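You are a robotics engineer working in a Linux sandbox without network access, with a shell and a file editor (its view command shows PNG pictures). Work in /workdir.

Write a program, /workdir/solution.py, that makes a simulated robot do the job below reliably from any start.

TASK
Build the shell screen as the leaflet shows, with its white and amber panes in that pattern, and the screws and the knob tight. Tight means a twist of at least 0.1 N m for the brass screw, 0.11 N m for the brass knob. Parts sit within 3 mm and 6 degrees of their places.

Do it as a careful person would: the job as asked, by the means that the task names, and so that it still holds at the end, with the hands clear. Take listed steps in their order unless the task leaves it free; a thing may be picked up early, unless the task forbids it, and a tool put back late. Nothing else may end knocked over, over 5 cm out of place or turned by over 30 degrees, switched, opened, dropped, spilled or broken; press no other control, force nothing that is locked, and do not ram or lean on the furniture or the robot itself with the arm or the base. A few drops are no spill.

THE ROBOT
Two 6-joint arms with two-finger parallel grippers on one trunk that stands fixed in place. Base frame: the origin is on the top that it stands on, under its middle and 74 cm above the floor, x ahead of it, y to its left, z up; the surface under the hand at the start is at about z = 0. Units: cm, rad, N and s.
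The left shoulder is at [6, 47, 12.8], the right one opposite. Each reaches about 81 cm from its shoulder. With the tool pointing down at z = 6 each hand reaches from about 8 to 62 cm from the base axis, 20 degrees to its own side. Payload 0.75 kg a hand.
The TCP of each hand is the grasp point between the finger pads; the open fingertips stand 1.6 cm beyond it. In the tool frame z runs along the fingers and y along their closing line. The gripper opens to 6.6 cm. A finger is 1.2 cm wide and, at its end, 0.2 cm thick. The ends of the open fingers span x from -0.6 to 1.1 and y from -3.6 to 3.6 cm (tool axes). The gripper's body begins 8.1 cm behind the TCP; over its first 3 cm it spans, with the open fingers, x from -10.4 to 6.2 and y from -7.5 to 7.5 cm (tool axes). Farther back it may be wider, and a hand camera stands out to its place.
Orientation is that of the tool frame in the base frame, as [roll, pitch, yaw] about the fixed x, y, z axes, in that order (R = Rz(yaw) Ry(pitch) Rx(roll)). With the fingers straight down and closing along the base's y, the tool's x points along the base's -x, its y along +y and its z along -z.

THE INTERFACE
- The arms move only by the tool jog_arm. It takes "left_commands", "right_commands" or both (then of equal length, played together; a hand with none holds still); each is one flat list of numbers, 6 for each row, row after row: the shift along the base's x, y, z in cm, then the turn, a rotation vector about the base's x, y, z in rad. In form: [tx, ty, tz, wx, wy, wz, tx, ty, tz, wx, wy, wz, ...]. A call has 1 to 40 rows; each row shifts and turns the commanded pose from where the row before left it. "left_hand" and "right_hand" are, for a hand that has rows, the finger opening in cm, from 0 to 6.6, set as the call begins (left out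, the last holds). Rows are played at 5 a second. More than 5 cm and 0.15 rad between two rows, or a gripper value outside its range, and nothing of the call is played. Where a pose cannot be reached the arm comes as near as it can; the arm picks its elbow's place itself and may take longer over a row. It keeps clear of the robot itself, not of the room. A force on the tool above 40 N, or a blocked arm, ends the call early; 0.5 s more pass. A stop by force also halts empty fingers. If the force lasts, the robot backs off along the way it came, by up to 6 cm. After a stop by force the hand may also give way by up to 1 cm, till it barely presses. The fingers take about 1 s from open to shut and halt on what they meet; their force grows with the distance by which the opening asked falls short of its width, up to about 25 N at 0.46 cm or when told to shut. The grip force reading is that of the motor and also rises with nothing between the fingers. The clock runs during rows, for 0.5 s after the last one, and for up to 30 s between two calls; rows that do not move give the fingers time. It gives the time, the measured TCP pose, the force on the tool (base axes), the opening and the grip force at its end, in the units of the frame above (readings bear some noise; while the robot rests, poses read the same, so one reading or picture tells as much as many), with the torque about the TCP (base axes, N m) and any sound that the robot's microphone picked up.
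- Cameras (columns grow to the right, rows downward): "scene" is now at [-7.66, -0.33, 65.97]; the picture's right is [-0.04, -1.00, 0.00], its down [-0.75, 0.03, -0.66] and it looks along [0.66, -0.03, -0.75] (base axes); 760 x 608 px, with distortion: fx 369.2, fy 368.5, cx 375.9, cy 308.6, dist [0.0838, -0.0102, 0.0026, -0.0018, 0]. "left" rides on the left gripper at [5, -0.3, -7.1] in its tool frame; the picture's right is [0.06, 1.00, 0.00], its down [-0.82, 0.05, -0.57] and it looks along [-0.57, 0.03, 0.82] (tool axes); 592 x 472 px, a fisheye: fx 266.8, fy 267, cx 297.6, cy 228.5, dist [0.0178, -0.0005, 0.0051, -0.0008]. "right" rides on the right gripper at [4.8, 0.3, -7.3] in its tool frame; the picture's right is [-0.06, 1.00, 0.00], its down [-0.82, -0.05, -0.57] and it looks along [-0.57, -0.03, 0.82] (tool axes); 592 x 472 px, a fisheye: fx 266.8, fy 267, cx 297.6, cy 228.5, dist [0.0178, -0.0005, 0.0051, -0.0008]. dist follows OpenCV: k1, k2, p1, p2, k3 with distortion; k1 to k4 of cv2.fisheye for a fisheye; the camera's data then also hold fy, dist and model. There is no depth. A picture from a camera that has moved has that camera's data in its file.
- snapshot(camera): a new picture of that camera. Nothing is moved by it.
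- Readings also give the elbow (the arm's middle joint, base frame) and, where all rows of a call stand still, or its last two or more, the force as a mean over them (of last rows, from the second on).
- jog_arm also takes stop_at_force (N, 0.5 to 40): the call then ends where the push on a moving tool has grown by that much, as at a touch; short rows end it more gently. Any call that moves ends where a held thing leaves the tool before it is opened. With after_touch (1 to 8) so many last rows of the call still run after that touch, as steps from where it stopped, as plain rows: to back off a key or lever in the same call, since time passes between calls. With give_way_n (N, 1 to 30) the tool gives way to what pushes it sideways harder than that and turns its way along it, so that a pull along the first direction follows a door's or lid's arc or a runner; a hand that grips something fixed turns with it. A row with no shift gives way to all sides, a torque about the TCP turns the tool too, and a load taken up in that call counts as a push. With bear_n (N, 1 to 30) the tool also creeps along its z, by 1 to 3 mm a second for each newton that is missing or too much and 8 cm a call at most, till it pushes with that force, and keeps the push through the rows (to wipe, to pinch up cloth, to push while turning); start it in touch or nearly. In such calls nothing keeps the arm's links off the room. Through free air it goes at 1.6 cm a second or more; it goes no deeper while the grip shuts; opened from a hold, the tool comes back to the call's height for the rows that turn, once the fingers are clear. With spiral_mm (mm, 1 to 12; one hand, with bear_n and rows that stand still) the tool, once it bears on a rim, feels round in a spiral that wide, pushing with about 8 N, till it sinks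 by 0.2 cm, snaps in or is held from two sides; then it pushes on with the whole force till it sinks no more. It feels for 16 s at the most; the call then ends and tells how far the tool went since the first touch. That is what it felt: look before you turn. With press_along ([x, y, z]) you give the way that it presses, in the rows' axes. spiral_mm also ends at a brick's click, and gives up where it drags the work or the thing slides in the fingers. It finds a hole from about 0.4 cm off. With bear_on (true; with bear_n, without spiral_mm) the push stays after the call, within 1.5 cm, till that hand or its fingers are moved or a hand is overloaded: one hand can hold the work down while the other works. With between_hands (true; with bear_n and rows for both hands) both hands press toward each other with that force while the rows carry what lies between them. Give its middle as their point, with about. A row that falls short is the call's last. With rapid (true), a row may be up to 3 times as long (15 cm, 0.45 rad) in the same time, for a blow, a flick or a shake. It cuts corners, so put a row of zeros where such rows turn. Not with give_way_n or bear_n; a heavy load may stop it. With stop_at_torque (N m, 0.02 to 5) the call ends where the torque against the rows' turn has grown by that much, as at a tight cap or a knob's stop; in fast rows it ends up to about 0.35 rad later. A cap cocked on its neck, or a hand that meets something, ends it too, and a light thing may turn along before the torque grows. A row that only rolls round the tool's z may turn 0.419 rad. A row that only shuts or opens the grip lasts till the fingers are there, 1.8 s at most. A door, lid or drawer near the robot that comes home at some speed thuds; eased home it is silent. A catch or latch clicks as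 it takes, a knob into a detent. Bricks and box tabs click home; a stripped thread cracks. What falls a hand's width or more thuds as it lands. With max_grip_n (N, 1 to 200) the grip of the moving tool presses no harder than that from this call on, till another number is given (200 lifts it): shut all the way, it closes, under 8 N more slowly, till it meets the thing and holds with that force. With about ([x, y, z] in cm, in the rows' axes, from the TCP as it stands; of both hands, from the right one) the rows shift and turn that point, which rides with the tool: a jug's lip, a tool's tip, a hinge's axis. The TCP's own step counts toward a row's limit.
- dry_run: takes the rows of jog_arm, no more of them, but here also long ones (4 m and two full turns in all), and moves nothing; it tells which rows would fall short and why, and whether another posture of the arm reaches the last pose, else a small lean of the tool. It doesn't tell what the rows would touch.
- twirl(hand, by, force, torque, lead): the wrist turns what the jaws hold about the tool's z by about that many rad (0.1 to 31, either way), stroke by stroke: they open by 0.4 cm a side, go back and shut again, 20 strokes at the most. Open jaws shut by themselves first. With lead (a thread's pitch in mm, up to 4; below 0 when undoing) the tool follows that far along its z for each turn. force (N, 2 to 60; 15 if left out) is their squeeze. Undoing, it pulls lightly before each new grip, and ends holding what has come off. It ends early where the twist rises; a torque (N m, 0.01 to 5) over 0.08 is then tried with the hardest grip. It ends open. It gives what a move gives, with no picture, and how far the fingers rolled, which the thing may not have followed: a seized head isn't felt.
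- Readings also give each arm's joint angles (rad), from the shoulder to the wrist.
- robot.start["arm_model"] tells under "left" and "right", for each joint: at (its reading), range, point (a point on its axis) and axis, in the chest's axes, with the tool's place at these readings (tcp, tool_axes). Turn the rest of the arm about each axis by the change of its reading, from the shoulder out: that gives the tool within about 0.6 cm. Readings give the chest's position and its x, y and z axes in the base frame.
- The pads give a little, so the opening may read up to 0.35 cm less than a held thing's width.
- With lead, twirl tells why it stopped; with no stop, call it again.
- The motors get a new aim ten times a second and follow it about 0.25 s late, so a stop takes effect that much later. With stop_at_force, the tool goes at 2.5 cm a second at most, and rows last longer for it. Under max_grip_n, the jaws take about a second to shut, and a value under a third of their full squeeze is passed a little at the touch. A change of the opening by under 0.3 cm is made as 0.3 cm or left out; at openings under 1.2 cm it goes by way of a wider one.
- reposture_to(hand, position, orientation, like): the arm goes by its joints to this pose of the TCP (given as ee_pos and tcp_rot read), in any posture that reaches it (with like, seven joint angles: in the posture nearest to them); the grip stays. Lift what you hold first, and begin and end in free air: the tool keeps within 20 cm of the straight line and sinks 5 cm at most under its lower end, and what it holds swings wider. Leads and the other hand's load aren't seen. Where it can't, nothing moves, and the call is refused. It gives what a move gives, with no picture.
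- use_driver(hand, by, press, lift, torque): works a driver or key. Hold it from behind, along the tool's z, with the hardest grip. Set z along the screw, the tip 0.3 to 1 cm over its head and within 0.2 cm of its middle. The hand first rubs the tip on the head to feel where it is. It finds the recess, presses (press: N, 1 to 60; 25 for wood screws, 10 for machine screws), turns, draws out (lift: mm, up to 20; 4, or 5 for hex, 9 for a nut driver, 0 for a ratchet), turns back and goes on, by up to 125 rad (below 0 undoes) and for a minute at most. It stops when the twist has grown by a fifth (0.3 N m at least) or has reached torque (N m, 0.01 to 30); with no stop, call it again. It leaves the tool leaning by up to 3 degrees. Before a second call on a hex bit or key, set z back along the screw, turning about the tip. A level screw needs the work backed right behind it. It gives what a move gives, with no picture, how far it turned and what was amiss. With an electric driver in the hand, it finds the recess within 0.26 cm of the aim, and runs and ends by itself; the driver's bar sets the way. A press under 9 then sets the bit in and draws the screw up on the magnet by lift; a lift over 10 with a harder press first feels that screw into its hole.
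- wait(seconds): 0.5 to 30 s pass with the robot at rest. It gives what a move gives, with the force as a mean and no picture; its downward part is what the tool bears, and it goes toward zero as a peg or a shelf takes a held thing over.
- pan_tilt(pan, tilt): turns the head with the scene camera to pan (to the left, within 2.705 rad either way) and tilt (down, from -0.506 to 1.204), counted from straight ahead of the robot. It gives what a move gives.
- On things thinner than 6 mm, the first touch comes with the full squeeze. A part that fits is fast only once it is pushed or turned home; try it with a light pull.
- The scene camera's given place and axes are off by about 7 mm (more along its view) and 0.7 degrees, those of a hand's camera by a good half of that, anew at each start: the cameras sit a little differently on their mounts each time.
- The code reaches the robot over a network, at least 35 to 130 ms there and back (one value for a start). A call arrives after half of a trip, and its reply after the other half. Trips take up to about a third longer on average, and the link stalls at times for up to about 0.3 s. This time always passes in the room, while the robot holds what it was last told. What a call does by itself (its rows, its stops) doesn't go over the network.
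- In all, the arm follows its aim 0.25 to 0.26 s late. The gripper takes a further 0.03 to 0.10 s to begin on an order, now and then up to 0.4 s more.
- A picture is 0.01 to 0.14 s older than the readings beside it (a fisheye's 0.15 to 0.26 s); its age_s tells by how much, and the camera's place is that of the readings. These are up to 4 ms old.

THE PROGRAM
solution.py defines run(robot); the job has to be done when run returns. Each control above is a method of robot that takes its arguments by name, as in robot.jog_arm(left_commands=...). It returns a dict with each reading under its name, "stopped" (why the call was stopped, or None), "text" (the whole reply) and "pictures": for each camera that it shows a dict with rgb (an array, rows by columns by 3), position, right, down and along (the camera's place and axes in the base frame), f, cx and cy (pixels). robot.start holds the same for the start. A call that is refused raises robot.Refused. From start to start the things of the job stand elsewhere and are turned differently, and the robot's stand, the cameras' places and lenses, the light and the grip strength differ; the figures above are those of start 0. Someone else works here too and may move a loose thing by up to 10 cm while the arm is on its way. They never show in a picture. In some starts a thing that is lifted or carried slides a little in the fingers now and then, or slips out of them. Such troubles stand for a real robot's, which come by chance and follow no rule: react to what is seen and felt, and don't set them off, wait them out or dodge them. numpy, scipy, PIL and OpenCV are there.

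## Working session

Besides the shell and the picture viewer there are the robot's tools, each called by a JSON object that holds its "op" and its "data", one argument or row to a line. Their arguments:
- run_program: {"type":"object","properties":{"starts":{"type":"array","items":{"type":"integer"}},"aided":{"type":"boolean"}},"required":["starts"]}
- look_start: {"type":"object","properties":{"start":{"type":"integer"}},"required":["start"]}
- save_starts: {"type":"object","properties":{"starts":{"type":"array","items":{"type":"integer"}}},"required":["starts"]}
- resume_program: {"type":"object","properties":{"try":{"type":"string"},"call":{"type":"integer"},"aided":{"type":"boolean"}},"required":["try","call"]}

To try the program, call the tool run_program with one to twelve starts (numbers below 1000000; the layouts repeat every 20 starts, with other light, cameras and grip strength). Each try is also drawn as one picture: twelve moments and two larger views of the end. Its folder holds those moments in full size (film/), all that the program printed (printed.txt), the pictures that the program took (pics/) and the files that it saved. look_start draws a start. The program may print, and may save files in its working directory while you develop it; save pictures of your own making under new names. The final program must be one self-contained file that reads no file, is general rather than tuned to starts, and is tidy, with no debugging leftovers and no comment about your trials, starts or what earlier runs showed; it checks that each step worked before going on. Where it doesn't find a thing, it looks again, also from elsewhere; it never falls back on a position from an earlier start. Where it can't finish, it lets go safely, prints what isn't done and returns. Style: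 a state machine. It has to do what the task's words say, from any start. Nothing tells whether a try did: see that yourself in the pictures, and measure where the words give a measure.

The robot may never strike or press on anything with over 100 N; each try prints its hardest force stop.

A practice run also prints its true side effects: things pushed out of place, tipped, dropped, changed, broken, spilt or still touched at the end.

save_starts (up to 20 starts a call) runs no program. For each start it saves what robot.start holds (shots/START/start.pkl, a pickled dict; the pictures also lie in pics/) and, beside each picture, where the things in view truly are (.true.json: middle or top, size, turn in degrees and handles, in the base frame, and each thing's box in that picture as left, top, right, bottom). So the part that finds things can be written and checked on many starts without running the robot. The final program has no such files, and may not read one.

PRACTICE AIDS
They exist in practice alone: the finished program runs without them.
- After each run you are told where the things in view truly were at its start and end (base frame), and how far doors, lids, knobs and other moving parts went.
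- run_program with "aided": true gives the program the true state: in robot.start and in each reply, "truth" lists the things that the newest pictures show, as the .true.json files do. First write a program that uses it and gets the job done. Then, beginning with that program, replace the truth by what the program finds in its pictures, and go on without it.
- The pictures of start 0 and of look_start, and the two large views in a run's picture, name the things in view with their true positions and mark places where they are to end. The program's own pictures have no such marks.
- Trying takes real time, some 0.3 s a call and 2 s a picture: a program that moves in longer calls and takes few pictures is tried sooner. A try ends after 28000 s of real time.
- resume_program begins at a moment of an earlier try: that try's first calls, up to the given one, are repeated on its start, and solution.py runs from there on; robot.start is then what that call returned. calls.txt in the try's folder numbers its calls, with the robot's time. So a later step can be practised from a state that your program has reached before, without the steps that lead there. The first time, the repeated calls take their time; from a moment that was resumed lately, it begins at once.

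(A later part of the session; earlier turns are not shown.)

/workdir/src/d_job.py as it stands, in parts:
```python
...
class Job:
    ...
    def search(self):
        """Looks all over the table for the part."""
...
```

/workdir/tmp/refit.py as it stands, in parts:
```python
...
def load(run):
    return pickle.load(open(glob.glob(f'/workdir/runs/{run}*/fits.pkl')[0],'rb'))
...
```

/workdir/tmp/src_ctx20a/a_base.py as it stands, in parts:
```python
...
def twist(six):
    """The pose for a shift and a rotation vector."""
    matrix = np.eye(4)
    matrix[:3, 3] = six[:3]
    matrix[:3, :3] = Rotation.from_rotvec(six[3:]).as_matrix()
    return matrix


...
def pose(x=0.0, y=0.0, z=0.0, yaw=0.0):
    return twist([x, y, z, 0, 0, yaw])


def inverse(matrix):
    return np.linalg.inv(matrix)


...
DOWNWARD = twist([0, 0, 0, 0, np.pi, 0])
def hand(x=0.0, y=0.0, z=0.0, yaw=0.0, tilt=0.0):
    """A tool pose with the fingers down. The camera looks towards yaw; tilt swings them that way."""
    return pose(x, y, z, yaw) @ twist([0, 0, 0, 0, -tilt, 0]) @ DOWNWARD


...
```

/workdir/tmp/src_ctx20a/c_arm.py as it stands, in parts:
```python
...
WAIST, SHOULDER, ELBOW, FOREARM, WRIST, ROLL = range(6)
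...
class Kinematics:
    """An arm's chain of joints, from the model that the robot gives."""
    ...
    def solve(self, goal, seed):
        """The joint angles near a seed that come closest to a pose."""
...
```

View /workdir/runs/063_start62/film.png

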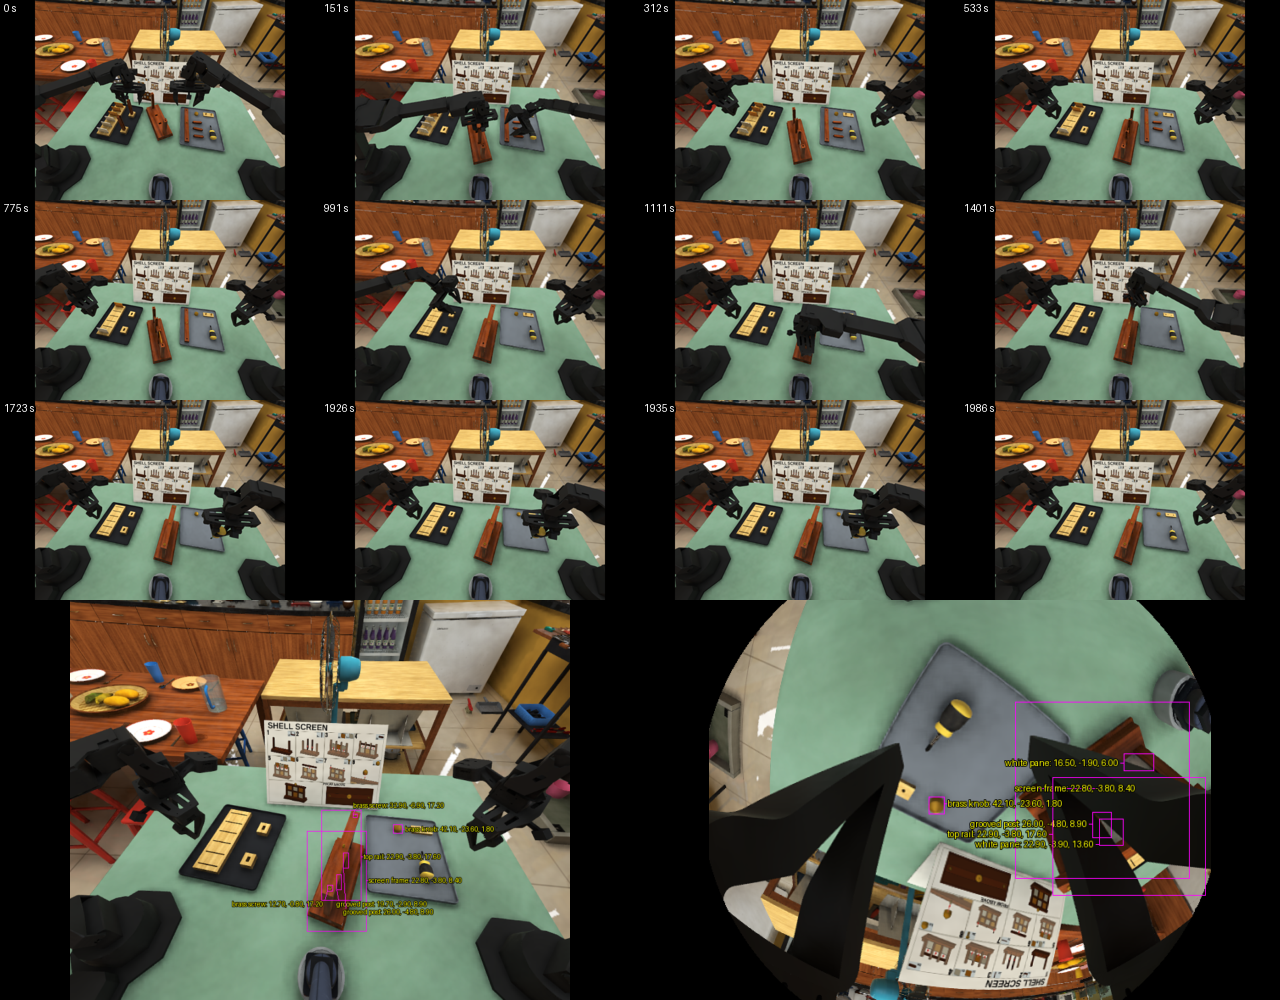

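```bash
cd /workdir && sed -n 1110,1420p runs/063_start62/printed.txt | grep -vE " fit (3[0-9]|DRIVER|SHAFT)" | cut -c1-210
```

```text
== #710 t=1508 TIGHTEN step 14 screwdriver frame (23.00,-2.86,0.01|-0.1,-0.0,-11.3)
   #711 right -> (12.46,-0.54,25.61|0.1,0.0,168.7) err [0.22 0.07 -0.09|0.2 -0.3 -0.3] F [1.7, 15.0, 6.8] w 3.12 
   #714 find_held held (-0.18,0.14,-6.77|0.6,-1.0,162.4) []
   #714 sight_both foot 0.24 0.23 0.52 rot [  1.72  -0.29 162.03] held [0.18 0.14 6.77] []
   #716 aim [0 0] calls 6 foot -0.04 0.11 0.62 rot [  1.83   0.42 162.  ] held [0.18 0.14 6.77] []
   #717 dip 1.62 (12.61,-0.53,24.92|1.4,0.6,168.2) F [-1.2, -12.5, -4.3]
   #718 jog_arm STOP stopped in row 11 (right hand): the torque grew by the amount asked; the commanded pose is now the measured on 
   #718 roll (2.85, 0.12) {'stop_at_torque': 0.16} -> True at -0.35 Tz 0.034 (12.74,-0.38,24.84|-0.0,1.3,99.7) w 3.12 
   #718 drive True foot -0.01 0.03 -0.22 rot [ 2.53 -0.86 93.52] held [0.18 0.14 6.77] []
   #719 dip 0.78 (12.74,-0.34,24.80|0.0,1.5,99.8) F [-0.1, 0.4, 5.6]
   #720 jog_arm STOP stopped in row 3 (right hand): the torque grew by the amount asked; the commanded pose is now the measured one 
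   #720 roll (2.85, 0.12) {'stop_at_torque': 0.16} -> True at -0.28 Tz -0.037 (12.76,-0.33,24.80|-0.1,1.4,95.8) w 3.12 
   #720 drive True foot -0.01 -0.02 -0.26 rot [ 2.56 -0.87 89.62] held [0.18 0.14 6.77] []
   #721 dip -1.00 (12.75,-0.57,25.53|-0.4,0.5,96.3) F [0.9, 4.3, -0.2]
== #721 t=1530 CARRY step 15 screwdriver frame (23.03,-2.83,0.00|-0.1,-0.0,-11.4)
   #722 left -> (32.80,11.58,28.27|0.0,-37.4,-101.4) err [0.06 0.06 -0.11|0.4 -0.0 -0.0] F [-2.7, 3.7, -4.2] w 6.57 
   #723 right -> (33.20,-4.78,26.67|-0.7,0.3,168.6) err [-0.15 -0.12 -0.00|0.1 -0.8 0.5] F [-4.2, -8.2, -6.8] w 3.12 
   #725 find_held held (-0.22,0.20,-6.91|-0.2,-1.0,161.7) []
   #725 sight_both foot 0.01 0.24 1.56 rot [  2.74   1.06 162.05] held [0.22 0.2  6.91] []
== #725 t=1537 TIGHTEN step 15 screwdriver frame (22.90,-2.77,0.00|-0.1,-0.0,-11.4)
   #726 right -> (33.09,-4.57,25.71|0.1,0.0,168.6) err [0.03 -0.07 0.04|-0.0 -0.5 0.3] F [4.9, 9.3, 6.1] w 3.12 
   #736 find_held held (-0.23,0.20,-6.77|-0.1,-1.0,161.4) []
   #736 sight_both foot 0.20 0.08 0.28 rot [  1.55  -1.31 161.74] held [0.23 0.2  6.77] []
   #744 aim [0 0] calls 19 foot 0.02 0.18 0.44 rot [  1.83  -0.7  161.69] held [0.23 0.2  6.77] []
   #745 dip 1.44 (33.13,-4.52,25.17|0.6,0.2,168.9) F [8.3, 13.7, 15.6]
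   #746 roll (2.85, 0.12) {'stop_at_torque': 0.16} -> False at 2.84 Tz 0.024 (33.04,-5.02,25.24|1.9,0.5,-107.3) w 3.12 
   #746 drive False foot -0.26 -0.01 0.19 rot [  -3.3     0.34 -114.46] held [0.23 0.2  6.77] []
   #747 dip -1.00 (32.57,-5.69,27.96|2.9,3.6,-107.3) F [-2.7, -4.9, -5.7]
   #749 right -> (33.09,-4.57,25.57|0.1,0.0,168.6) err [-0.41 0.04 -0.74|0.1 1.4 0.5] F [-6.0, -5.6, -1.7] w 3.12 
   #755 find_held held (-0.09,0.31,-6.77|-1.6,-0.3,161.1) []
   #755 sight_both foot 0.30 0.14 0.35 rot [ -1.21  -1.04 161.13] held [0.09 0.31 6.77] []
   #761 aim [0 0] calls 14 foot -0.00 0.11 0.64 rot [ -0.76  -0.45 161.17] held [0.09 0.31 6.77] []
   #762 dip 1.64 (33.37,-4.59,25.14|-0.8,-0.6,168.6) F [-5.7, -9.1, -3.7]
   #763 roll (2.85, 0.12) {'stop_at_torque': 0.16} -> False at 2.85 Tz 0.059 (33.27,-5.05,25.06|3.1,2.0,-108.0) w 3.09 
   #763 drive False foot -0.77 -0.07 0.02 rot [  -5.83    1.67 -115.48] held [0.09 0.31 6.77] []
   #764 dip -1.00 (32.52,-5.78,28.42|4.0,5.6,-108.1) F [9.1, 13.3, 9.9]
   #766 right -> (33.11,-4.50,25.57|0.1,0.0,168.6) err [-0.37 -0.21 -0.73|-0.1 1.9 0.5] F [0.3, 2.6, 3.8] w 3.09 
   #776 find_held held (0.17,0.35,-6.77|-2.5,1.8,160.3) []
   #776 sight_both foot 0.65 -0.39 0.35 rot [ -5.16  -1.38 161.17] held [-0.17  0.35  6.77] []
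   #783 aim [0.1 0. ] calls 19 foot 0.06 0.01 0.28 rot [ -5.12  -2.11 160.83] held [-0.17  0.35  6.77] []
   #784 dip 1.28 (33.76,-4.91,25.03|-0.9,-1.3,168.0) F [-1.0, -2.6, 5.0]
   #785 roll (2.85, 0.12) {'stop_at_torque': 0.16} -> False at 2.86 Tz 0.032 (33.19,-4.84,24.36|5.0,2.0,-108.0) w 3.06 
   #785 drive False foot -0.82 -0.37 -0.66 rot [  -6.03    5.25 -115.24] held [-0.17  0.35  6.77] []
   #786 dip -1.00 (32.42,-6.16,28.97|6.4,7.1,-108.6) F [0.1, -2.8, -3.5]
   #788 right -> (33.52,-5.02,25.57|0.1,0.0,167.5) err [-0.22 0.28 -3.29|-1.7 4.6 0.5] F [0.2, 0.9, 1.1] w 3.06 
   #798 find_held held (0.74,0.29,-6.61|-3.4,6.1,159.7) []
   #798 sight_both foot 0.65 -0.06 1.09 rot [-12.83   0.5  159.6 ] held [-0.74  0.29  6.61] []
   #801 aim [-0.07  0.07] calls 15 foot -0.05 0.17 0.56 rot [-12.93   0.04 158.94] held [-0.74  0.29  6.61] []
TIGHTEN: the screwdriver has tilted in the fingers
== #801 t=1706 RECOVER step 15 screwdriver frame (22.89,-3.04,0.00|-0.1,-0.0,-12.7)
   #802 grip (0,) w 3.06 force 28.8
   #803 grip (6.6,) w 6.57 force 0.1
   #804 left -> (22.00,31.00,26.00|0.0,-0.0,-34.4) err [0.08 -0.03 -0.40|-0.8 -0.2 0.5] F [0.3, 0.9, -1.0] w 6.57 
   #805 right -> (15.00,-20.00,26.51|-0.0,-0.0,0.0) err [-0.01 0.00 0.53|0.3 -0.2 0.2] F [1.2, 4.9, 1.7] w 3.06 
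== #806 t=1723 PARK step 15 screwdriver frame (23.03,-2.98,-0.00|0.0,-0.0,-12.4)
== #806 t=1723 STAND_UP step 15 screwdriver frame (23.03,-2.98,-0.00|0.0,-0.0,-12.4)
   #807 right -> (26.30,-22.21,14.00|0.0,-0.0,135.8) err [0.07 0.05 0.08|0.5 -0.6 -0.2] F [-0.7, 0.3, -2.2] w 3.06 
   #808 find_held held (0.64,0.35,-6.73|-3.1,4.6,159.8) []
   #809 right -> (24.76,-20.71,7.82|-0.0,23.9,135.8) err [-0.11 0.16 -0.07|0.3 -0.2 -0.1] F [-0.1, 0.9, -1.7] w 3.06 
   #810 grip (0, 12) w 3.06 force 14.0
   #811 right -> (24.35,-21.15,6.33|0.0,19.5,135.8) err [0.22 0.31 0.36|1.1 -0.8 0.3] F [2.6, 7.6, 6.8] w 3.0 T
   #812 grip (0,) w 2.97 force 32.4
   #813 right -> (24.52,-20.92,8.71|-1.1,19.3,135.5) err [0.00 -0.09 -0.30|-0.2 0.1 0.0] F [0.6, 1.6, -2.0] w 2.97 
   #814 find_held held (0.07,0.38,-6.65|-1.4,-0.3,158.8) []
== #814 t=1745 CARRY step 15 screwdriver frame (23.03,-2.98,-0.00|0.0,-0.0,-12.4)
   #815 left -> (33.05,11.19,28.30|0.0,-37.2,-102.4) err [0.03 0.01 -0.00|0.5 -0.5 0.0] F [-1.0, 1.1, -1.1] w 6.57 
   #816 right -> (33.46,-4.99,26.55|-0.8,0.3,167.6) err [0.05 -0.15 -0.24|0.1 -0.3 -0.2] F [8.3, 13.7, 8.5] w 2.91 
   #818 find_held held (0.10,0.32,-6.24|-1.3,0.1,158.2) []
   #818 sight_both foot 0.02 -0.03 1.76 rot [ -0.11  -0.52 158.17] held [-0.1   0.32  6.24] []
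== #818 t=1757 TIGHTEN step 15 screwdriver frame (22.96,-3.00,-0.00|-0.0,-0.0,-12.6)
   #819 right -> (33.45,-5.02,25.04|0.0,0.0,167.4) err [0.02 -0.15 0.10|0.1 -0.3 0.3] F [1.1, 2.5, 0.9] w 2.91 
   #822 find_held held (0.09,0.34,-6.19|-2.1,1.0,158.4) []
   #822 sight_both foot 0.16 0.01 0.69 rot [ -1.83  -2.28 158.75] held [-0.09  0.34  6.19] []
   #830 aim [0 0] calls 12 foot -0.04 0.03 0.64 rot [ -1.62  -2.15 158.87] held [-0.09  0.34  6.19] []
   #831 dip 1.64 (33.54,-4.85,24.51|0.4,0.1,167.7) F [7.0, 11.6, 17.1]
   #832 roll (2.85, 0.12) {'stop_at_torque': 0.16} -> False at 2.85 Tz 0.015 (32.95,-5.05,24.35|1.0,0.2,-107.6) w 2.88 
   #832 drive False foot -0.09 -0.11 -0.13 rot [  -1.31    3.29 -116.52] held [-0.09  0.34  6.19] []
   #833 dip -1.00 (32.73,-5.40,26.39|1.6,2.5,-107.9) F [9.2, 15.6, 8.4]
   #835 right -> (33.41,-5.02,24.98|0.0,0.0,167.3) err [-0.01 -0.05 -0.45|-0.2 0.4 0.1] F [0.9, 1.9, -0.6] w 2.88 
   #843 find_held held (0.05,0.47,-6.13|-3.6,-0.2,158.7) []
   #843 sight_both foot 0.20 0.19 0.53 rot [ -1.23  -5.18 158.93] held [-0.05  0.47  6.13] []
   #844 aim [0 0] calls 11 foot 0.04 0.10 0.63 rot [ -1.02  -4.39 159.1 ] held [-0.05  0.47  6.13] []
   #845 dip 1.63 (33.51,-4.83,24.50|0.1,-0.5,167.7) F [8.6, 13.1, 15.1]
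   #846 roll (2.85, 0.12) {'stop_at_torque': 0.16} -> False at 2.85 Tz -0.002 (32.95,-5.29,24.60|-0.0,-0.3,-108.0) w 2.88 
   #846 drive False foot -0.14 0.15 0.17 rot [  -2.21    3.86 -116.42] held [-0.05  0.47  6.13] []
   #847 dip -1.00 (32.81,-5.40,25.28|0.1,0.5,-108.1) F [-3.4, -6.2, -6.6]
   #849 right -> (33.31,-4.87,24.93|0.0,0.0,167.3) err [-0.10 0.12 -0.14|-0.2 0.3 0.4] F [8.1, 12.3, 6.6] w 2.88 
   #853 find_held held (0.42,0.51,-6.10|-5.3,2.6,158.1) []
   #853 sight_both foot 0.89 -0.61 0.76 rot [ -5.38  -6.85 160.16] held [-0.42  0.51  6.1 ] []
   #857 aim [0.1 0. ] calls 10 foot 0.10 0.13 0.63 rot [ -5.36  -8.24 159.15] held [-0.42  0.51  6.1 ] []
   #858 dip 1.63 (33.82,-5.36,24.10|1.9,-1.0,166.6) F [-3.7, -5.1, -2.3]
   #859 roll (2.85, 0.12) {'stop_at_torque': 0.16} -> False at 2.85 Tz 0.026 (33.01,-5.38,24.40|0.3,-1.6,-108.2) w 2.88 
   #859 drive False foot -0.14 -0.02 0.03 rot [   0.06    8.8  -115.03] held [-0.42  0.51  6.1 ] []
   #860 dip -1.00 (32.85,-5.59,25.51|0.6,-0.3,-108.7) F [-6.4, -10.4, -9.7]
   #862 right -> (33.80,-5.79,24.89|0.0,0.0,165.3) err [0.13 0.04 -0.34|-0.5 0.5 0.1] F [7.9, 10.9, 6.2] w 2.88 
   #869 find_held held (0.83,0.53,-5.93|-6.8,5.8,157.7) []
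   #869 sight_both foot 0.64 -0.87 0.75 rot [-10.1   -8.88 160.72] held [-0.83  0.53  5.93] []
   #877 aim [-0.07  0.07] calls 17 foot -0.12 0.03 0.22 rot [-10.47 -11.63 159.53] held [-0.83  0.53  5.93] []
TIGHTEN: the screwdriver has tilted in the fingers
== #877 t=1900 RECOVER step 15 screwdriver frame (22.94,-3.98,-0.01|-0.0,-0.0,-17.7)
   #878 grip (0,) w 2.88 force 28.5
   #879 grip (6.6,) w 6.57 force 0.0
   #880 left -> (22.00,31.00,26.00|0.0,-0.0,-34.4) err [-0.06 -0.21 -0.41|-0.5 0.4 0.6] F [1.3, -1.3, 0.8] w 6.57 
   #881 right -> (15.00,-20.00,25.83|-0.0,-0.0,0.0) err [0.03 0.14 0.40|0.7 -0.2 0.2] F [1.7, 4.9, 1.9] w 2.88 
== #882 t=1916 PARK step 15 screwdriver frame (22.96,-4.00,0.00|0.0,-0.0,-17.5)
   #882 left -> (32.88,-7.12,23.43|0.0,-0.0,-17.5) err [-10.94 37.91 2.16|-0.6 0.4 -16.4] F [1.2, -1.9, 0.7] w 6.57 
PARK: the left arm cannot reach that far
== #882 t=1916 RECOVER step 15 screwdriver frame (22.96,-4.00,0.00|0.0,-0.0,-17.5)
   #883 grip (0,) w 2.88 force 28.5
   #884 grip (6.6,) w 6.57 force 0.1
== #885 t=1921 PARK step 15 screwdriver frame (22.97,-4.00,0.00|0.0,-0.0,-17.5)
```

```bash
cd /workdir && cat > tmp/drv.py <<'EOF'
import pickle,re,glob,numpy as np
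exec('\n'.join(open('src/'+f).read() for f in ['a_base.py','b_vision.py','c_arm.py','d_job.py']))
st=pickle.load(open('shots/0/start.pkl','rb')); ch=Kinematics(st['arm_model']['right'],st['chest position'])
num=r'-?\d+\.?\d*'
def tool(l):
    v=list(map(float,re.findall(num,re.search(r'\(('+num+',){2}'+num+r'\|[^)]*\)',l).group(0))))
    m=pose(*v[:3]); m[:3,:3]=Rotation.from_euler('xyz',v[3:],degrees=True).as_matrix(); return m@DOWNWARD
def elbow(m): return ch.solve(m,ch.rest)[ELBOW]
for d in sorted(glob.glob('runs/0[456]*')):
    try: L=open(d+'/printed.txt').read().split('\n')
    except: continue
    step=None
    for i,l in enumerate(L):
        if l.startswith('=='): step=re.search(r'step (\d+)',l).group(1) if 'TIGHTEN' in l else None
        if step and ' aim [' in l:
            seg=[]
            for x in L[i+1:]:
                seg.append(x)
                if 'dip -1.00' in x or x.startswith(('==','TIGHTEN')): break
            if 'dip -1.00' not in seg[-1]: continue
            dips=[x for x in seg if ' dip ' in x]; rolls=[x for x in seg if ' roll ' in x]; dr=[x for x in seg if ' drive ' in x]
            a=re.search(r'calls (\d+) foot (\S+) (\S+) (\S+) rot \[\s*(\S+)\s+(\S+).*held \[\s*(\S+)\s+(\S+)\s+([\d.]+)',l).groups()
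            t0,t1,t2=tool(dips[0]),tool(rolls[-1]),tool(dips[-1])
            print(d[5:],step,''.join(x.split()[2][0] for x in dr).ljust(2),'elbow %.2f -> %.2f'%(elbow(t0),elbow(t1)),'rise %.1f'%(t2[2,3]-t1[2,3]),'calls',a[0].rjust(2),'aim',*[x.rjust(5) for x in a[1:4]],'rot',a[4].rjust(5),a[5].rjust(5),'held',*[x.rjust(5) for x in a[6:]],'end',*[x.rjust(5) for x in dr[-1].split()[4:7]], 'Fz',re.search(r'F \[(.*)\]',dips[0]).group(1).split()[-1])
EOF
python3 tmp/drv.py | sort -k2,2 -k5,5n -s
```

```text
049_start3 14 TT elbow 0.55 -> 0.52 rise 0.2 calls 20 aim -0.00  0.18  0.68 rot  2.89  -5.6 held  0.58  0.57  6.82 end -0.22  0.12 -0.37 Fz 19.2
049_start3 14 F  elbow 0.59 -> 0.71 rise 0.8 calls 15 aim  0.03 -0.01  0.04 rot  0.09 -5.52 held  0.29  0.54  6.88 end -0.02 -0.23 -0.50 Fz 18.1
051_start34 14 TT elbow 0.74 -> 0.73 rise 0.8 calls 11 aim  0.03  0.09  0.37 rot -0.57 -1.95 held -0.16  0.13  6.28 end  0.07 -0.07 -0.25 Fz 0.5
062_start41 14 F  elbow 0.77 -> 0.81 rise 0.8 calls  9 aim  0.03  0.03  0.61 rot -8.06  0.34 held  0.13   0.2  6.51 end -0.16 -0.24  0.08 Fz 9.1
062_start41 14 TT elbow 0.77 -> 0.79 rise 0.2 calls 14 aim -0.01  0.00  0.40 rot -9.82  1.04 held  0.27  0.14  6.51 end -0.28  0.13 -0.28 Fz 0.4
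040_start30 14 TT elbow 0.80 -> 0.84 rise 0.8 calls  7 aim  0.03  0.07  0.34 rot -8.67  8.18 held  0.22  0.67  6.43 end  0.29 -0.04 -0.23 Fz -6.7
051_start37 14 F  elbow 0.80 -> 0.81 rise 0.1 calls 15 aim -0.05  0.02  0.35 rot -4.08  0.49 held  0.05  0.16   6.4 end -0.01 -0.09  0.06 Fz -1.9
051_start37 14 TT elbow 0.80 -> 0.77 rise 0.6 calls 14 aim  0.01  0.10  0.38 rot -5.51  1.45 held  0.06  0.14   6.4 end  0.02 -0.04 -0.29 Fz 15.6
063_start48 14 TT elbow 0.80 -> 0.81 rise 0.4 calls  6 aim  0.02  0.04  0.50 rot -7.73  0.18 held -0.04  0.16   6.2 end  0.17 -0.18 -0.27 Fz 4.6
063_start55 14 TT elbow 0.83 -> 0.84 rise 0.6 calls  9 aim  0.00  0.05  0.69 rot -10.5  2.71 held  0.21   0.3  6.42 end  0.16 -0.01 -0.24 Fz 15.9
040_start24 14 TT elbow 0.85 -> 0.85 rise 0.5 calls 18 aim -0.01 -0.01  0.25 rot -20.52  3.86 held  0.11  0.23  4.66 end -0.06 -0.24 -0.24 Fz 3.9
057_start9 14 TT elbow 0.85 -> 0.85 rise 0.6 calls  6 aim  0.05  0.08  0.62 rot -4.32  4.52 held  0.14  0.12  6.12 end -0.09 -0.06 -0.22 Fz 9.9
063_start62 14 TT elbow 0.86 -> 0.85 rise 0.7 calls  6 aim -0.04  0.11  0.62 rot  1.83  0.42 held  0.18  0.14  6.77 end -0.01 -0.02 -0.26 Fz -4.3
063_start58 14 TT elbow 0.87 -> 0.89 rise 0.6 calls  5 aim  0.01  0.04  0.31 rot -19.81  2.01 held   0.2  0.03  5.56 end  0.08 -0.04 -0.25 Fz 15.3
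040_start31 14 TT elbow 0.88 -> 0.91 rise 0.4 calls 13 aim -0.05  0.09  0.57 rot -5.48  7.22 held  0.14  0.62  6.35 end  0.43 -0.43 -0.25 Fz 9.5
040_start32 14 TT elbow 0.88 -> 0.87 rise 0.6 calls 10 aim  0.04  0.06  0.67 rot  12.1 -4.08 held  0.25  0.39  6.28 end  0.14 -0.36 -0.28 Fz 1.4
062_start43 14 TT elbow 0.88 -> 0.89 rise 0.2 calls 10 aim  0.00  0.08  0.62 rot -7.73 -0.35 held    0.  0.09  6.31 end  0.02 -0.27 -0.22 Fz 4.1
051_start33 14 TT elbow 0.89 -> 0.89 rise 0.6 calls  8 aim -0.00 -0.01  0.43 rot -11.84  0.74 held   0.1  0.14  6.17 end  0.06 -0.00 -0.24 Fz 7.0
040_start26 14 TT elbow 0.90 -> 0.94 rise 0.6 calls  6 aim  0.01  0.11  0.51 rot 11.62 -2.93 held  0.25  0.36  6.28 end  0.08 -0.20 -0.24 Fz -3.9
063_start56 14 F  elbow 0.90 -> 0.97 rise 1.1 calls  6 aim  0.00  0.08  0.53 rot -20.12  3.33 held   0.3  0.12  5.49 end  0.14 -0.05 -0.06 Fz 0.7
063_start56 14 F  elbow 0.91 -> 0.95 rise 0.6 calls  9 aim -0.01  0.03  0.59 rot -20.56  2.63 held  0.34  0.06  5.46 end  0.10 -0.04 -0.12 Fz 5.4
063_start56 14 TT elbow 0.91 -> 0.94 rise 0.5 calls  8 aim  0.03  0.11  0.61 rot -22.25  2.21 held  0.45  0.03  5.44 end  0.18 -0.02 -0.12 Fz 5.2
062_start45 14 F  elbow 0.92 -> 0.93 rise 1.1 calls  9 aim -0.02 -0.01  0.31 rot -21.2  1.27 held  0.14  0.03  5.57 end  0.04  0.05 -0.11 Fz -4.9
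062_start45 14 F  elbow 0.93 -> 0.93 rise 0.7 calls 16 aim  0.04  0.04  0.46 rot -20.19  1.39 held  0.12  0.05   5.6 end  0.00  0.08 -0.12 Fz 15.0
062_start45 14 F  elbow 0.93 -> 0.95 rise 1.0 calls 11 aim  0.14  0.12  0.59 rot -20.53  0.64 held  0.13  0.04  5.58 end  0.00 -0.06 -0.13 Fz 9.0
062_start40 14 TT elbow 0.94 -> 0.94 rise 0.6 calls  7 aim -0.01  0.07  0.35 rot 13.05 -0.45 held  0.16  0.05  5.37 end -0.13 -0.00 -0.24 Fz 2.6
062_start45 14 F  elbow 0.94 -> 1.00 rise 1.9 calls 12 aim -0.00 -0.06  0.40 rot -21.48 -0.59 held  0.23   -0.  5.54 end -0.28 -0.31 -0.38 Fz 8.8
063_start49 14 TT elbow 0.94 -> 0.97 rise 0.4 calls  9 aim -0.04  0.02  0.57 rot -22.41  1.15 held  0.28  0.17  5.36 end  0.07 -0.06 -0.17 Fz 6.5
062_start39 14 TT elbow 0.95 -> 0.96 rise 0.4 calls 10 aim -0.00  0.02  0.62 rot  -17.  1.16 held  0.19  0.02  4.85 end -0.04 -0.07 -0.20 Fz 15.7
062_start45 14 F  elbow 0.95 -> 0.96 rise 1.3 calls 10 aim -0.13  0.09  0.50 rot -21.26 -0.22 held  0.22  0.01  5.53 end  0.01 -0.07 -0.05 Fz -4.8
062_start45 14 TT elbow 0.96 -> 1.01 rise 0.4 calls 13 aim  0.06  0.12  0.70 rot -21.72  -1.2 held  0.31  0.02  5.51 end -0.10 -0.10 -0.12 Fz 7.9
049_start3 15 TT elbow 0.38 -> 0.68 rise 0.3 calls 19 aim  0.04  0.20  1.53 rot -3.51 -2.12 held -0.08   0.3  6.73 end -0.30 -0.55 -0.51 Fz 9.0
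063_start62 15 F  elbow 0.46 -> 0.62 rise 2.7 calls 19 aim  0.02  0.18  0.44 rot  1.83  -0.7 held  0.23   0.2  6.77 end -0.26 -0.01  0.19 Fz 15.6
057_start9 15 F  elbow 0.47 -> 0.65 rise 3.9 calls 18 aim  0.04  0.18  1.32 rot -9.75  3.14 held  0.24  0.18  6.41 end -0.59 -0.25 -0.05 Fz -10.5
063_start55 15 F  elbow 0.49 -> 0.61 rise 1.8 calls 12 aim -0.01  0.01  0.54 rot -8.93  2.16 held  0.25  0.29  6.38 end -0.25 -0.05 -0.21 Fz 7.1
057_start9 15 F  elbow 0.50 -> 0.74 rise 3.9 calls 20 aim -0.07  0.02  0.61 rot -9.62  2.88 held  0.41  0.19   6.1 end -0.84 -0.28  0.09 Fz 17.7
063_start55 15 TT elbow 0.51 -> 0.54 rise 0.4 calls 18 aim  0.04  0.02  0.26 rot -7.05  3.61 held  0.23  0.27  6.35 end -0.14 -0.09 -0.36 Fz 1.5
063_start62 15 F  elbow 0.52 -> 0.69 rise 3.4 calls 14 aim -0.00  0.11  0.64 rot -0.76 -0.45 held  0.09  0.31  6.77 end -0.77 -0.07  0.02 Fz -3.7
063_start62 15 F  elbow 0.53 -> 0.75 rise 4.6 calls 19 aim  0.06  0.01  0.28 rot -5.12 -2.11 held -0.17  0.35  6.77 end -0.82 -0.37 -0.66 Fz 5.0
063_start62 15 F  elbow 0.54 -> 0.62 rise 1.1 calls 10 aim  0.10  0.13  0.63 rot -5.36 -8.24 held -0.42  0.51   6.1 end -0.14 -0.02  0.03 Fz -2.3
057_start9 15 TT elbow 0.56 -> 0.58 rise 0.2 calls 19 aim -0.02 -0.15  0.68 rot -6.57  0.96 held -0.03 -0.03  5.48 end -0.40 -0.02 -0.04 Fz -9.2
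063_start62 15 F  elbow 0.56 -> 0.67 rise 2.0 calls 12 aim -0.04  0.03  0.64 rot -1.62 -2.15 held -0.09  0.34  6.19 end -0.09 -0.11 -0.13 Fz 17.1
063_start62 15 F  elbow 0.56 -> 0.65 rise 0.7 calls 11 aim  0.04  0.10  0.63 rot -1.02 -4.39 held -0.05  0.47  6.13 end -0.14  0.15  0.17 Fz 15.1
040_start31 15 TT elbow 0.59 -> 0.62 rise -0.0 calls 10 aim -0.00  0.10  0.72 rot -9.05  2.43 held  0.44   0.3  6.37 end -0.37 -0.38 -0.25 Fz -7.2
057_start9 15 F  elbow 0.59 -> 0.74 rise 4.5 calls 16 aim  0.09  0.05  0.39 rot -0.91 -0.52 held -0.21  0.08  6.11 end -0.65 -0.10 -0.16 Fz -6.7
051_start34 15 TT elbow 0.63 -> 0.66 rise 0.0 calls 14 aim  0.01 -0.06  0.35 rot  0.61 -0.54 held -0.02  0.09   6.5 end -0.04 -0.19 -0.44 Fz 3.4
062_start40 15 TT elbow 0.64 -> 0.66 rise 0.2 calls  5 aim -0.00  0.09  0.41 rot 11.58  -0.7 held  0.11  0.06  5.45 end -0.12  0.01 -0.21 Fz -4.0
040_start24 15 TT elbow 0.66 -> 0.68 rise 0.6 calls 12 aim  0.04  0.04  0.56 rot -21.32  2.55 held  0.24   0.2  4.66 end -0.13 -0.11 -0.19 Fz 6.1
062_start41 15 TT elbow 0.66 -> 0.66 rise 0.4 calls 18 aim  0.09  0.20  0.66 rot -12.76 -1.73 held  0.53  0.01  6.37 end -0.59 -0.02 -0.36 Fz -9.1
062_start43 15 F  elbow 0.67 -> 0.70 rise 1.3 calls  9 aim -0.03  0.04  0.50 rot -15.21  -2.1 held  0.51 -0.14  6.16 end  0.17 -0.27 -0.47 Fz 8.8
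040_start30 15 TT elbow 0.68 -> 0.68 rise 0.1 calls  7 aim  0.03  0.03  0.46 rot -8.91  6.35 held   0.3  0.53  6.34 end  0.31 -0.21 -0.24 Fz 6.4
040_start32 15 TT elbow 0.68 -> 0.71 rise 0.2 calls  9 aim  0.08  0.07  0.33 rot  15.7 -1.99 held  0.52  0.28  6.23 end -0.25 -0.18 -0.19 Fz -2.4
062_start43 15 F  elbow 0.68 -> 0.72 rise 1.6 calls 13 aim -0.00  0.15  0.62 rot -12.03 -2.03 held  0.26 -0.02  6.19 end  0.27 -0.11 -0.16 Fz -0.4
051_start37 15 TT elbow 0.69 -> 0.67 rise 0.3 calls 14 aim  0.16  0.02  0.15 rot -5.81  0.94 held  0.35  0.13  6.25 end -0.04  0.13 -0.21 Fz 18.5
051_start33 15 TT elbow 0.70 -> 0.69 rise 0.5 calls  5 aim -0.04  0.04  0.56 rot -12.4  0.84 held  0.27  0.18  6.11 end -0.33 -0.04 -0.32 Fz 1.1
062_start39 15 F  elbow 0.70 -> 0.70 rise 1.5 calls 11 aim -0.01  0.06  0.33 rot -13.35   0.8 held  0.01 -0.02  4.83 end -0.06  0.09  0.12 Fz 6.3
062_start39 15 F  elbow 0.70 -> 0.72 rise 1.2 calls 12 aim  0.01  0.11  0.62 rot  -14. -0.08 held  0.03    0.  4.81 end -0.11 -0.11  0.34 Fz 7.8
062_start39 15 TT elbow 0.70 -> 0.67 rise 0.2 calls  9 aim  0.13  0.01  0.48 rot -16.51  1.67 held  0.28  0.05  4.76 end  0.06 -0.04 -0.19 Fz -7.3
062_start43 15 TT elbow 0.70 -> 0.67 rise 0.1 calls 10 aim  0.01  0.07  0.60 rot -13.26  -0.1 held  0.27  0.02  5.59 end -0.23  0.01 -0.25 Fz 17.9
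040_start26 15 TT elbow 0.71 -> 0.76 rise 0.2 calls  9 aim -0.02  0.03  0.40 rot 10.67 -2.35 held  0.26  0.32  6.25 end -0.04 -0.19 -0.12 Fz -5.7
051_start37 15 F  elbow 0.71 -> 0.75 rise 1.1 calls  6 aim -0.05  0.04  0.52 rot -5.44 -0.74 held  0.32  0.15  6.24 end -0.28  0.00  0.11 Fz -7.3
062_start45 15 F  elbow 0.74 -> 0.77 rise 1.2 calls 10 aim  0.01  0.06  0.39 rot -22.86  0.57 held  0.46   -0.  5.48 end  0.11 -0.23  0.02 Fz 1.8
063_start48 15 TT elbow 0.74 -> 0.73 rise 0.5 calls 10 aim  0.02  0.04  0.45 rot -7.63  0.52 held  0.05  0.16  6.21 end -0.11 -0.16 -0.26 Fz 16.8
062_start45 15 F  elbow 0.75 -> 0.79 rise 1.4 calls  8 aim  0.05  0.07  0.48 rot -22.5  0.07 held  0.44    0.  5.45 end  0.05 -0.24  0.04 Fz -6.7
062_start45 15 F  elbow 0.77 -> 0.81 rise 1.5 calls 11 aim  0.02 -0.06  0.68 rot -21.26  2.65 held  0.07  0.15   4.7 end -0.14  0.02  0.06 Fz 4.4
062_start45 15 TF elbow 0.78 -> 0.86 rise 0.7 calls 15 aim  0.00  0.11  0.46 rot -24.12  2.89 held  0.31   0.1  4.62 end -0.07 -0.06 -0.11 Fz 15.0
063_start58 15 TT elbow 0.78 -> 0.80 rise 0.6 calls 10 aim  0.01  0.03  0.30 rot -18.73   3.1 held  0.38 -0.04  5.48 end  0.29 -0.19 -0.20 Fz 14.0
062_start45 15 F  elbow 0.79 -> 0.81 rise 1.5 calls 11 aim  0.09  0.09  0.61 rot -20.71  0.46 held  0.08  0.02  4.88 end -0.06  0.04 -0.15 Fz 0.1
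063_start49 15 TT elbow 0.79 -> 0.78 rise 0.3 calls  7 aim  0.04  0.06  0.62 rot -22.02 -1.03 held   0.2  0.02  5.28 end  0.11 -0.14 -0.19 Fz 10.0
063_start56 15 TT elbow 0.79 -> 0.77 rise 0.0 calls  5 aim -0.01  0.06  0.43 rot -22.88  2.07 held  0.45  0.03  5.46 end -0.08 -0.07 -0.21 Fz 0.7
063_start58 15 F  elbow 0.79 -> 0.80 rise 0.7 calls 12 aim  0.07  0.05  0.52 rot -18.06 -0.32 held  0.24 -0.05  5.54 end  0.26 -0.25 -0.10 Fz -6.1
062_start45 15 TT elbow 0.82 -> 0.81 rise 0.7 calls  7 aim  0.04  0.09  0.54 rot -28.81  3.19 held  0.25  0.11  3.67 end  0.30  0.05 -0.23 Fz 2.9
```

```bash
cd /workdir && nproc && cat > tmp/lean.py <<'EOF'
import pickle,re,glob,numpy as np
exec('\n'.join(open('src/'+f).read() for f in ['a_base.py','b_vision.py','c_arm.py','d_job.py']))
np.set_printoptions(precision=2,suppress=True,linewidth=200)
st=pickle.load(open('shots/0/start.pkl','rb')); ch=Kinematics(st['arm_model']['right'],st['chest position'])
print(st['arm_model']['right']['range'])
for name,tip,held in (('62',(33.28,-4.85),6.77),('55',(34.5,-5.6),6.38),('typ',(33.0,-5.9),6.3)):
    for h in (0,0.5,1.6):
        g=hand(*tip,18.3+h+held,np.pi-0.2); b=np.arctan2(tip[1]+47,tip[0]-6); piv=pose(*tip,18.3+h,b)
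        print(name,h,np.array([ch.solve(piv@twist([0,0,0,0,-l,0])@inverse(piv)@g,ch.rest)[ELBOW] for l in np.arange(0,0.13,0.015)]))
EOF
python3 tmp/lean.py; for d in runs/063_start5[568] runs/062_start4[35] runs/062_start39; do echo $d; grep -A2 "drive False" $d/printed.txt | grep -- "->" | cut -c1-120; done; sed -n 1,3p runs/063_start62/calls.txt | cut -c1-300; grep -E "^(746|747|748|749)\b" runs/063_start62/calls.txt | cut -c1-600
```

```text
2
[[-3.05433, 3.05433], [-1.81514, 1.22173], [0.0, 0.0], [0.03491, 3.10669], [-3.05433, 3.05433], [-1.8326, 2.19911], [-3.05433, 3.05433]]
62 0 [0.54 0.6  0.65 0.7  0.75 0.79 0.83 0.86 0.9 ]
62 0.5 [0.49 0.55 0.61 0.66 0.71 0.75 0.79 0.83 0.87]
62 1.6 [0.26 0.41 0.5  0.57 0.62 0.67 0.72 0.76 0.8 ]
55 0 [0.57 0.63 0.68 0.72 0.76 0.8  0.84 0.88 0.91]
55 0.5 [0.52 0.58 0.64 0.69 0.73 0.77 0.81 0.85 0.88]
55 1.6 [0.36 0.46 0.53 0.59 0.65 0.69 0.74 0.78 0.82]
typ 0 [0.71 0.76 0.79 0.83 0.87 0.9  0.93 0.96 0.99]
typ 0.5 [0.68 0.72 0.76 0.8  0.84 0.87 0.91 0.94 0.97]
typ 1.6 [0.59 0.64 0.68 0.73 0.77 0.81 0.84 0.88 0.91]
runs/063_start55
   #754 right -> (33.89,-5.00,25.16|0.0,-0.0,166.7) err [0.09 0.23 -0.87|-0.8 0.7 0.3] F [6.2, 7.7, 1.0] w 3.11 
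runs/063_start56
   #751 right -> (12.65,-0.30,24.28|-0.0,-0.0,164.6) err [-0.08 0.05 -0.30|-0.3 0.2 0.0] F [0.4, 3.5, 1.8] w 2.75 
   #763 right -> (12.51,-0.33,24.26|-0.0,-0.0,164.6) err [-0.18 0.02 -0.09|-0.2 0.1 -0.1] F [1.2, 12.3, 3.7] w 2.74 
runs/063_start58
   #771 right -> (32.77,-6.28,24.34|-0.0,-0.1,162.1) err [0.02 -0.06 -0.44|-0.4 0.6 0.1] F [-2.0, -2.3, -3.7] w 2.75 
runs/062_start43
   #750 right -> (33.24,-5.78,24.98|-0.1,-0.1,165.7) err [0.03 -0.02 -0.39|-0.4 0.3 0.2] F [4.5, 6.7, 2.6] w 3.04 
   #762 right -> (32.84,-5.80,24.95|-0.1,-0.1,165.7) err [0.09 0.16 -0.44|0.1 0.2 0.0] F [9.4, 13.0, 7.9] w 2.98 
runs/062_start45
   #818 right -> (12.87,-0.57,24.41|0.1,-0.0,165.0) err [-0.14 0.13 0.27|0.2 -0.2 -0.1] F [0.3, 7.6, 0.6] w 2.74 
   #830 right -> (12.74,-0.54,24.38|0.1,-0.0,165.0) err [-0.09 -0.13 0.16|-0.1 0.2 0.2] F [-0.2, 3.1, 0.4] w 2.74 
   #844 right -> (12.90,-0.64,24.38|0.1,-0.0,165.0) err [0.05 -0.20 -0.13|-0.1 0.2 0.1] F [1.5, 9.2, 2.9] w 2.74 
   #857 right -> (12.73,-0.46,24.33|0.1,-0.0,164.9) err [0.09 -0.08 0.02|0.1 0.2 -0.1] F [-1.3, -1.9, -4.6] w 2.74 
   #872 right -> (12.66,-0.58,24.34|0.1,-0.0,164.9) err [-0.09 -0.11 -0.68|-0.4 0.7 -0.0] F [-0.2, 1.2, -1.8] w 2.74 
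   #908 right -> (32.85,-5.86,24.28|0.1,-0.0,164.9) err [-0.10 0.08 -0.05|0.2 0.0 0.1] F [8.6, 13.2, 5.3] w 2.74 
   #919 right -> (32.80,-5.85,24.25|0.1,-0.0,164.9) err [-0.08 -0.05 -0.32|-0.2 0.5 -0.0] F [-4.4, -5.8, -7.8] w 2.67 
   #960 right -> (33.34,-5.99,23.69|0.1,0.0,165.1) err [-0.01 -0.00 -0.62|-0.4 0.8 0.0] F [6.4, 10.3, 3.0] w 2.63 
   #1020 right -> (33.39,-5.87,23.50|0.1,-0.0,165.1) err [-0.09 -0.10 -0.44|-0.3 0.4 -0.4] F [-6.0, -9.7, -7.2] w 2.57 
   #1040 right -> (33.03,-5.87,23.42|0.1,-0.0,165.2) err [0.08 0.19 -0.13|0.4 -0.3 0.2] F [1.5, 3.1, -0.5] w 2.5 
runs/062_start39
   #752 right -> (33.34,-5.22,23.61|0.1,-0.0,167.3) err [-0.05 -0.19 -0.08|-0.4 0.4 0.6] F [-1.9, -0.5, -2.8] w 2.61 
   #767 right -> (33.30,-5.13,23.59|0.1,-0.0,167.4) err [-0.14 -0.13 -0.19|-0.1 0.2 0.4] F [3.9, 7.6, 2.6] w 2.61 
1 5.6 s jog_arm
2 7.6 s jog_arm
3 7.8 s snapshot
746 1579.2 s jog_arm
747 1581.3 s jog_arm
748 1590.0 s jog_arm
749 1592.7 s jog_arm
```

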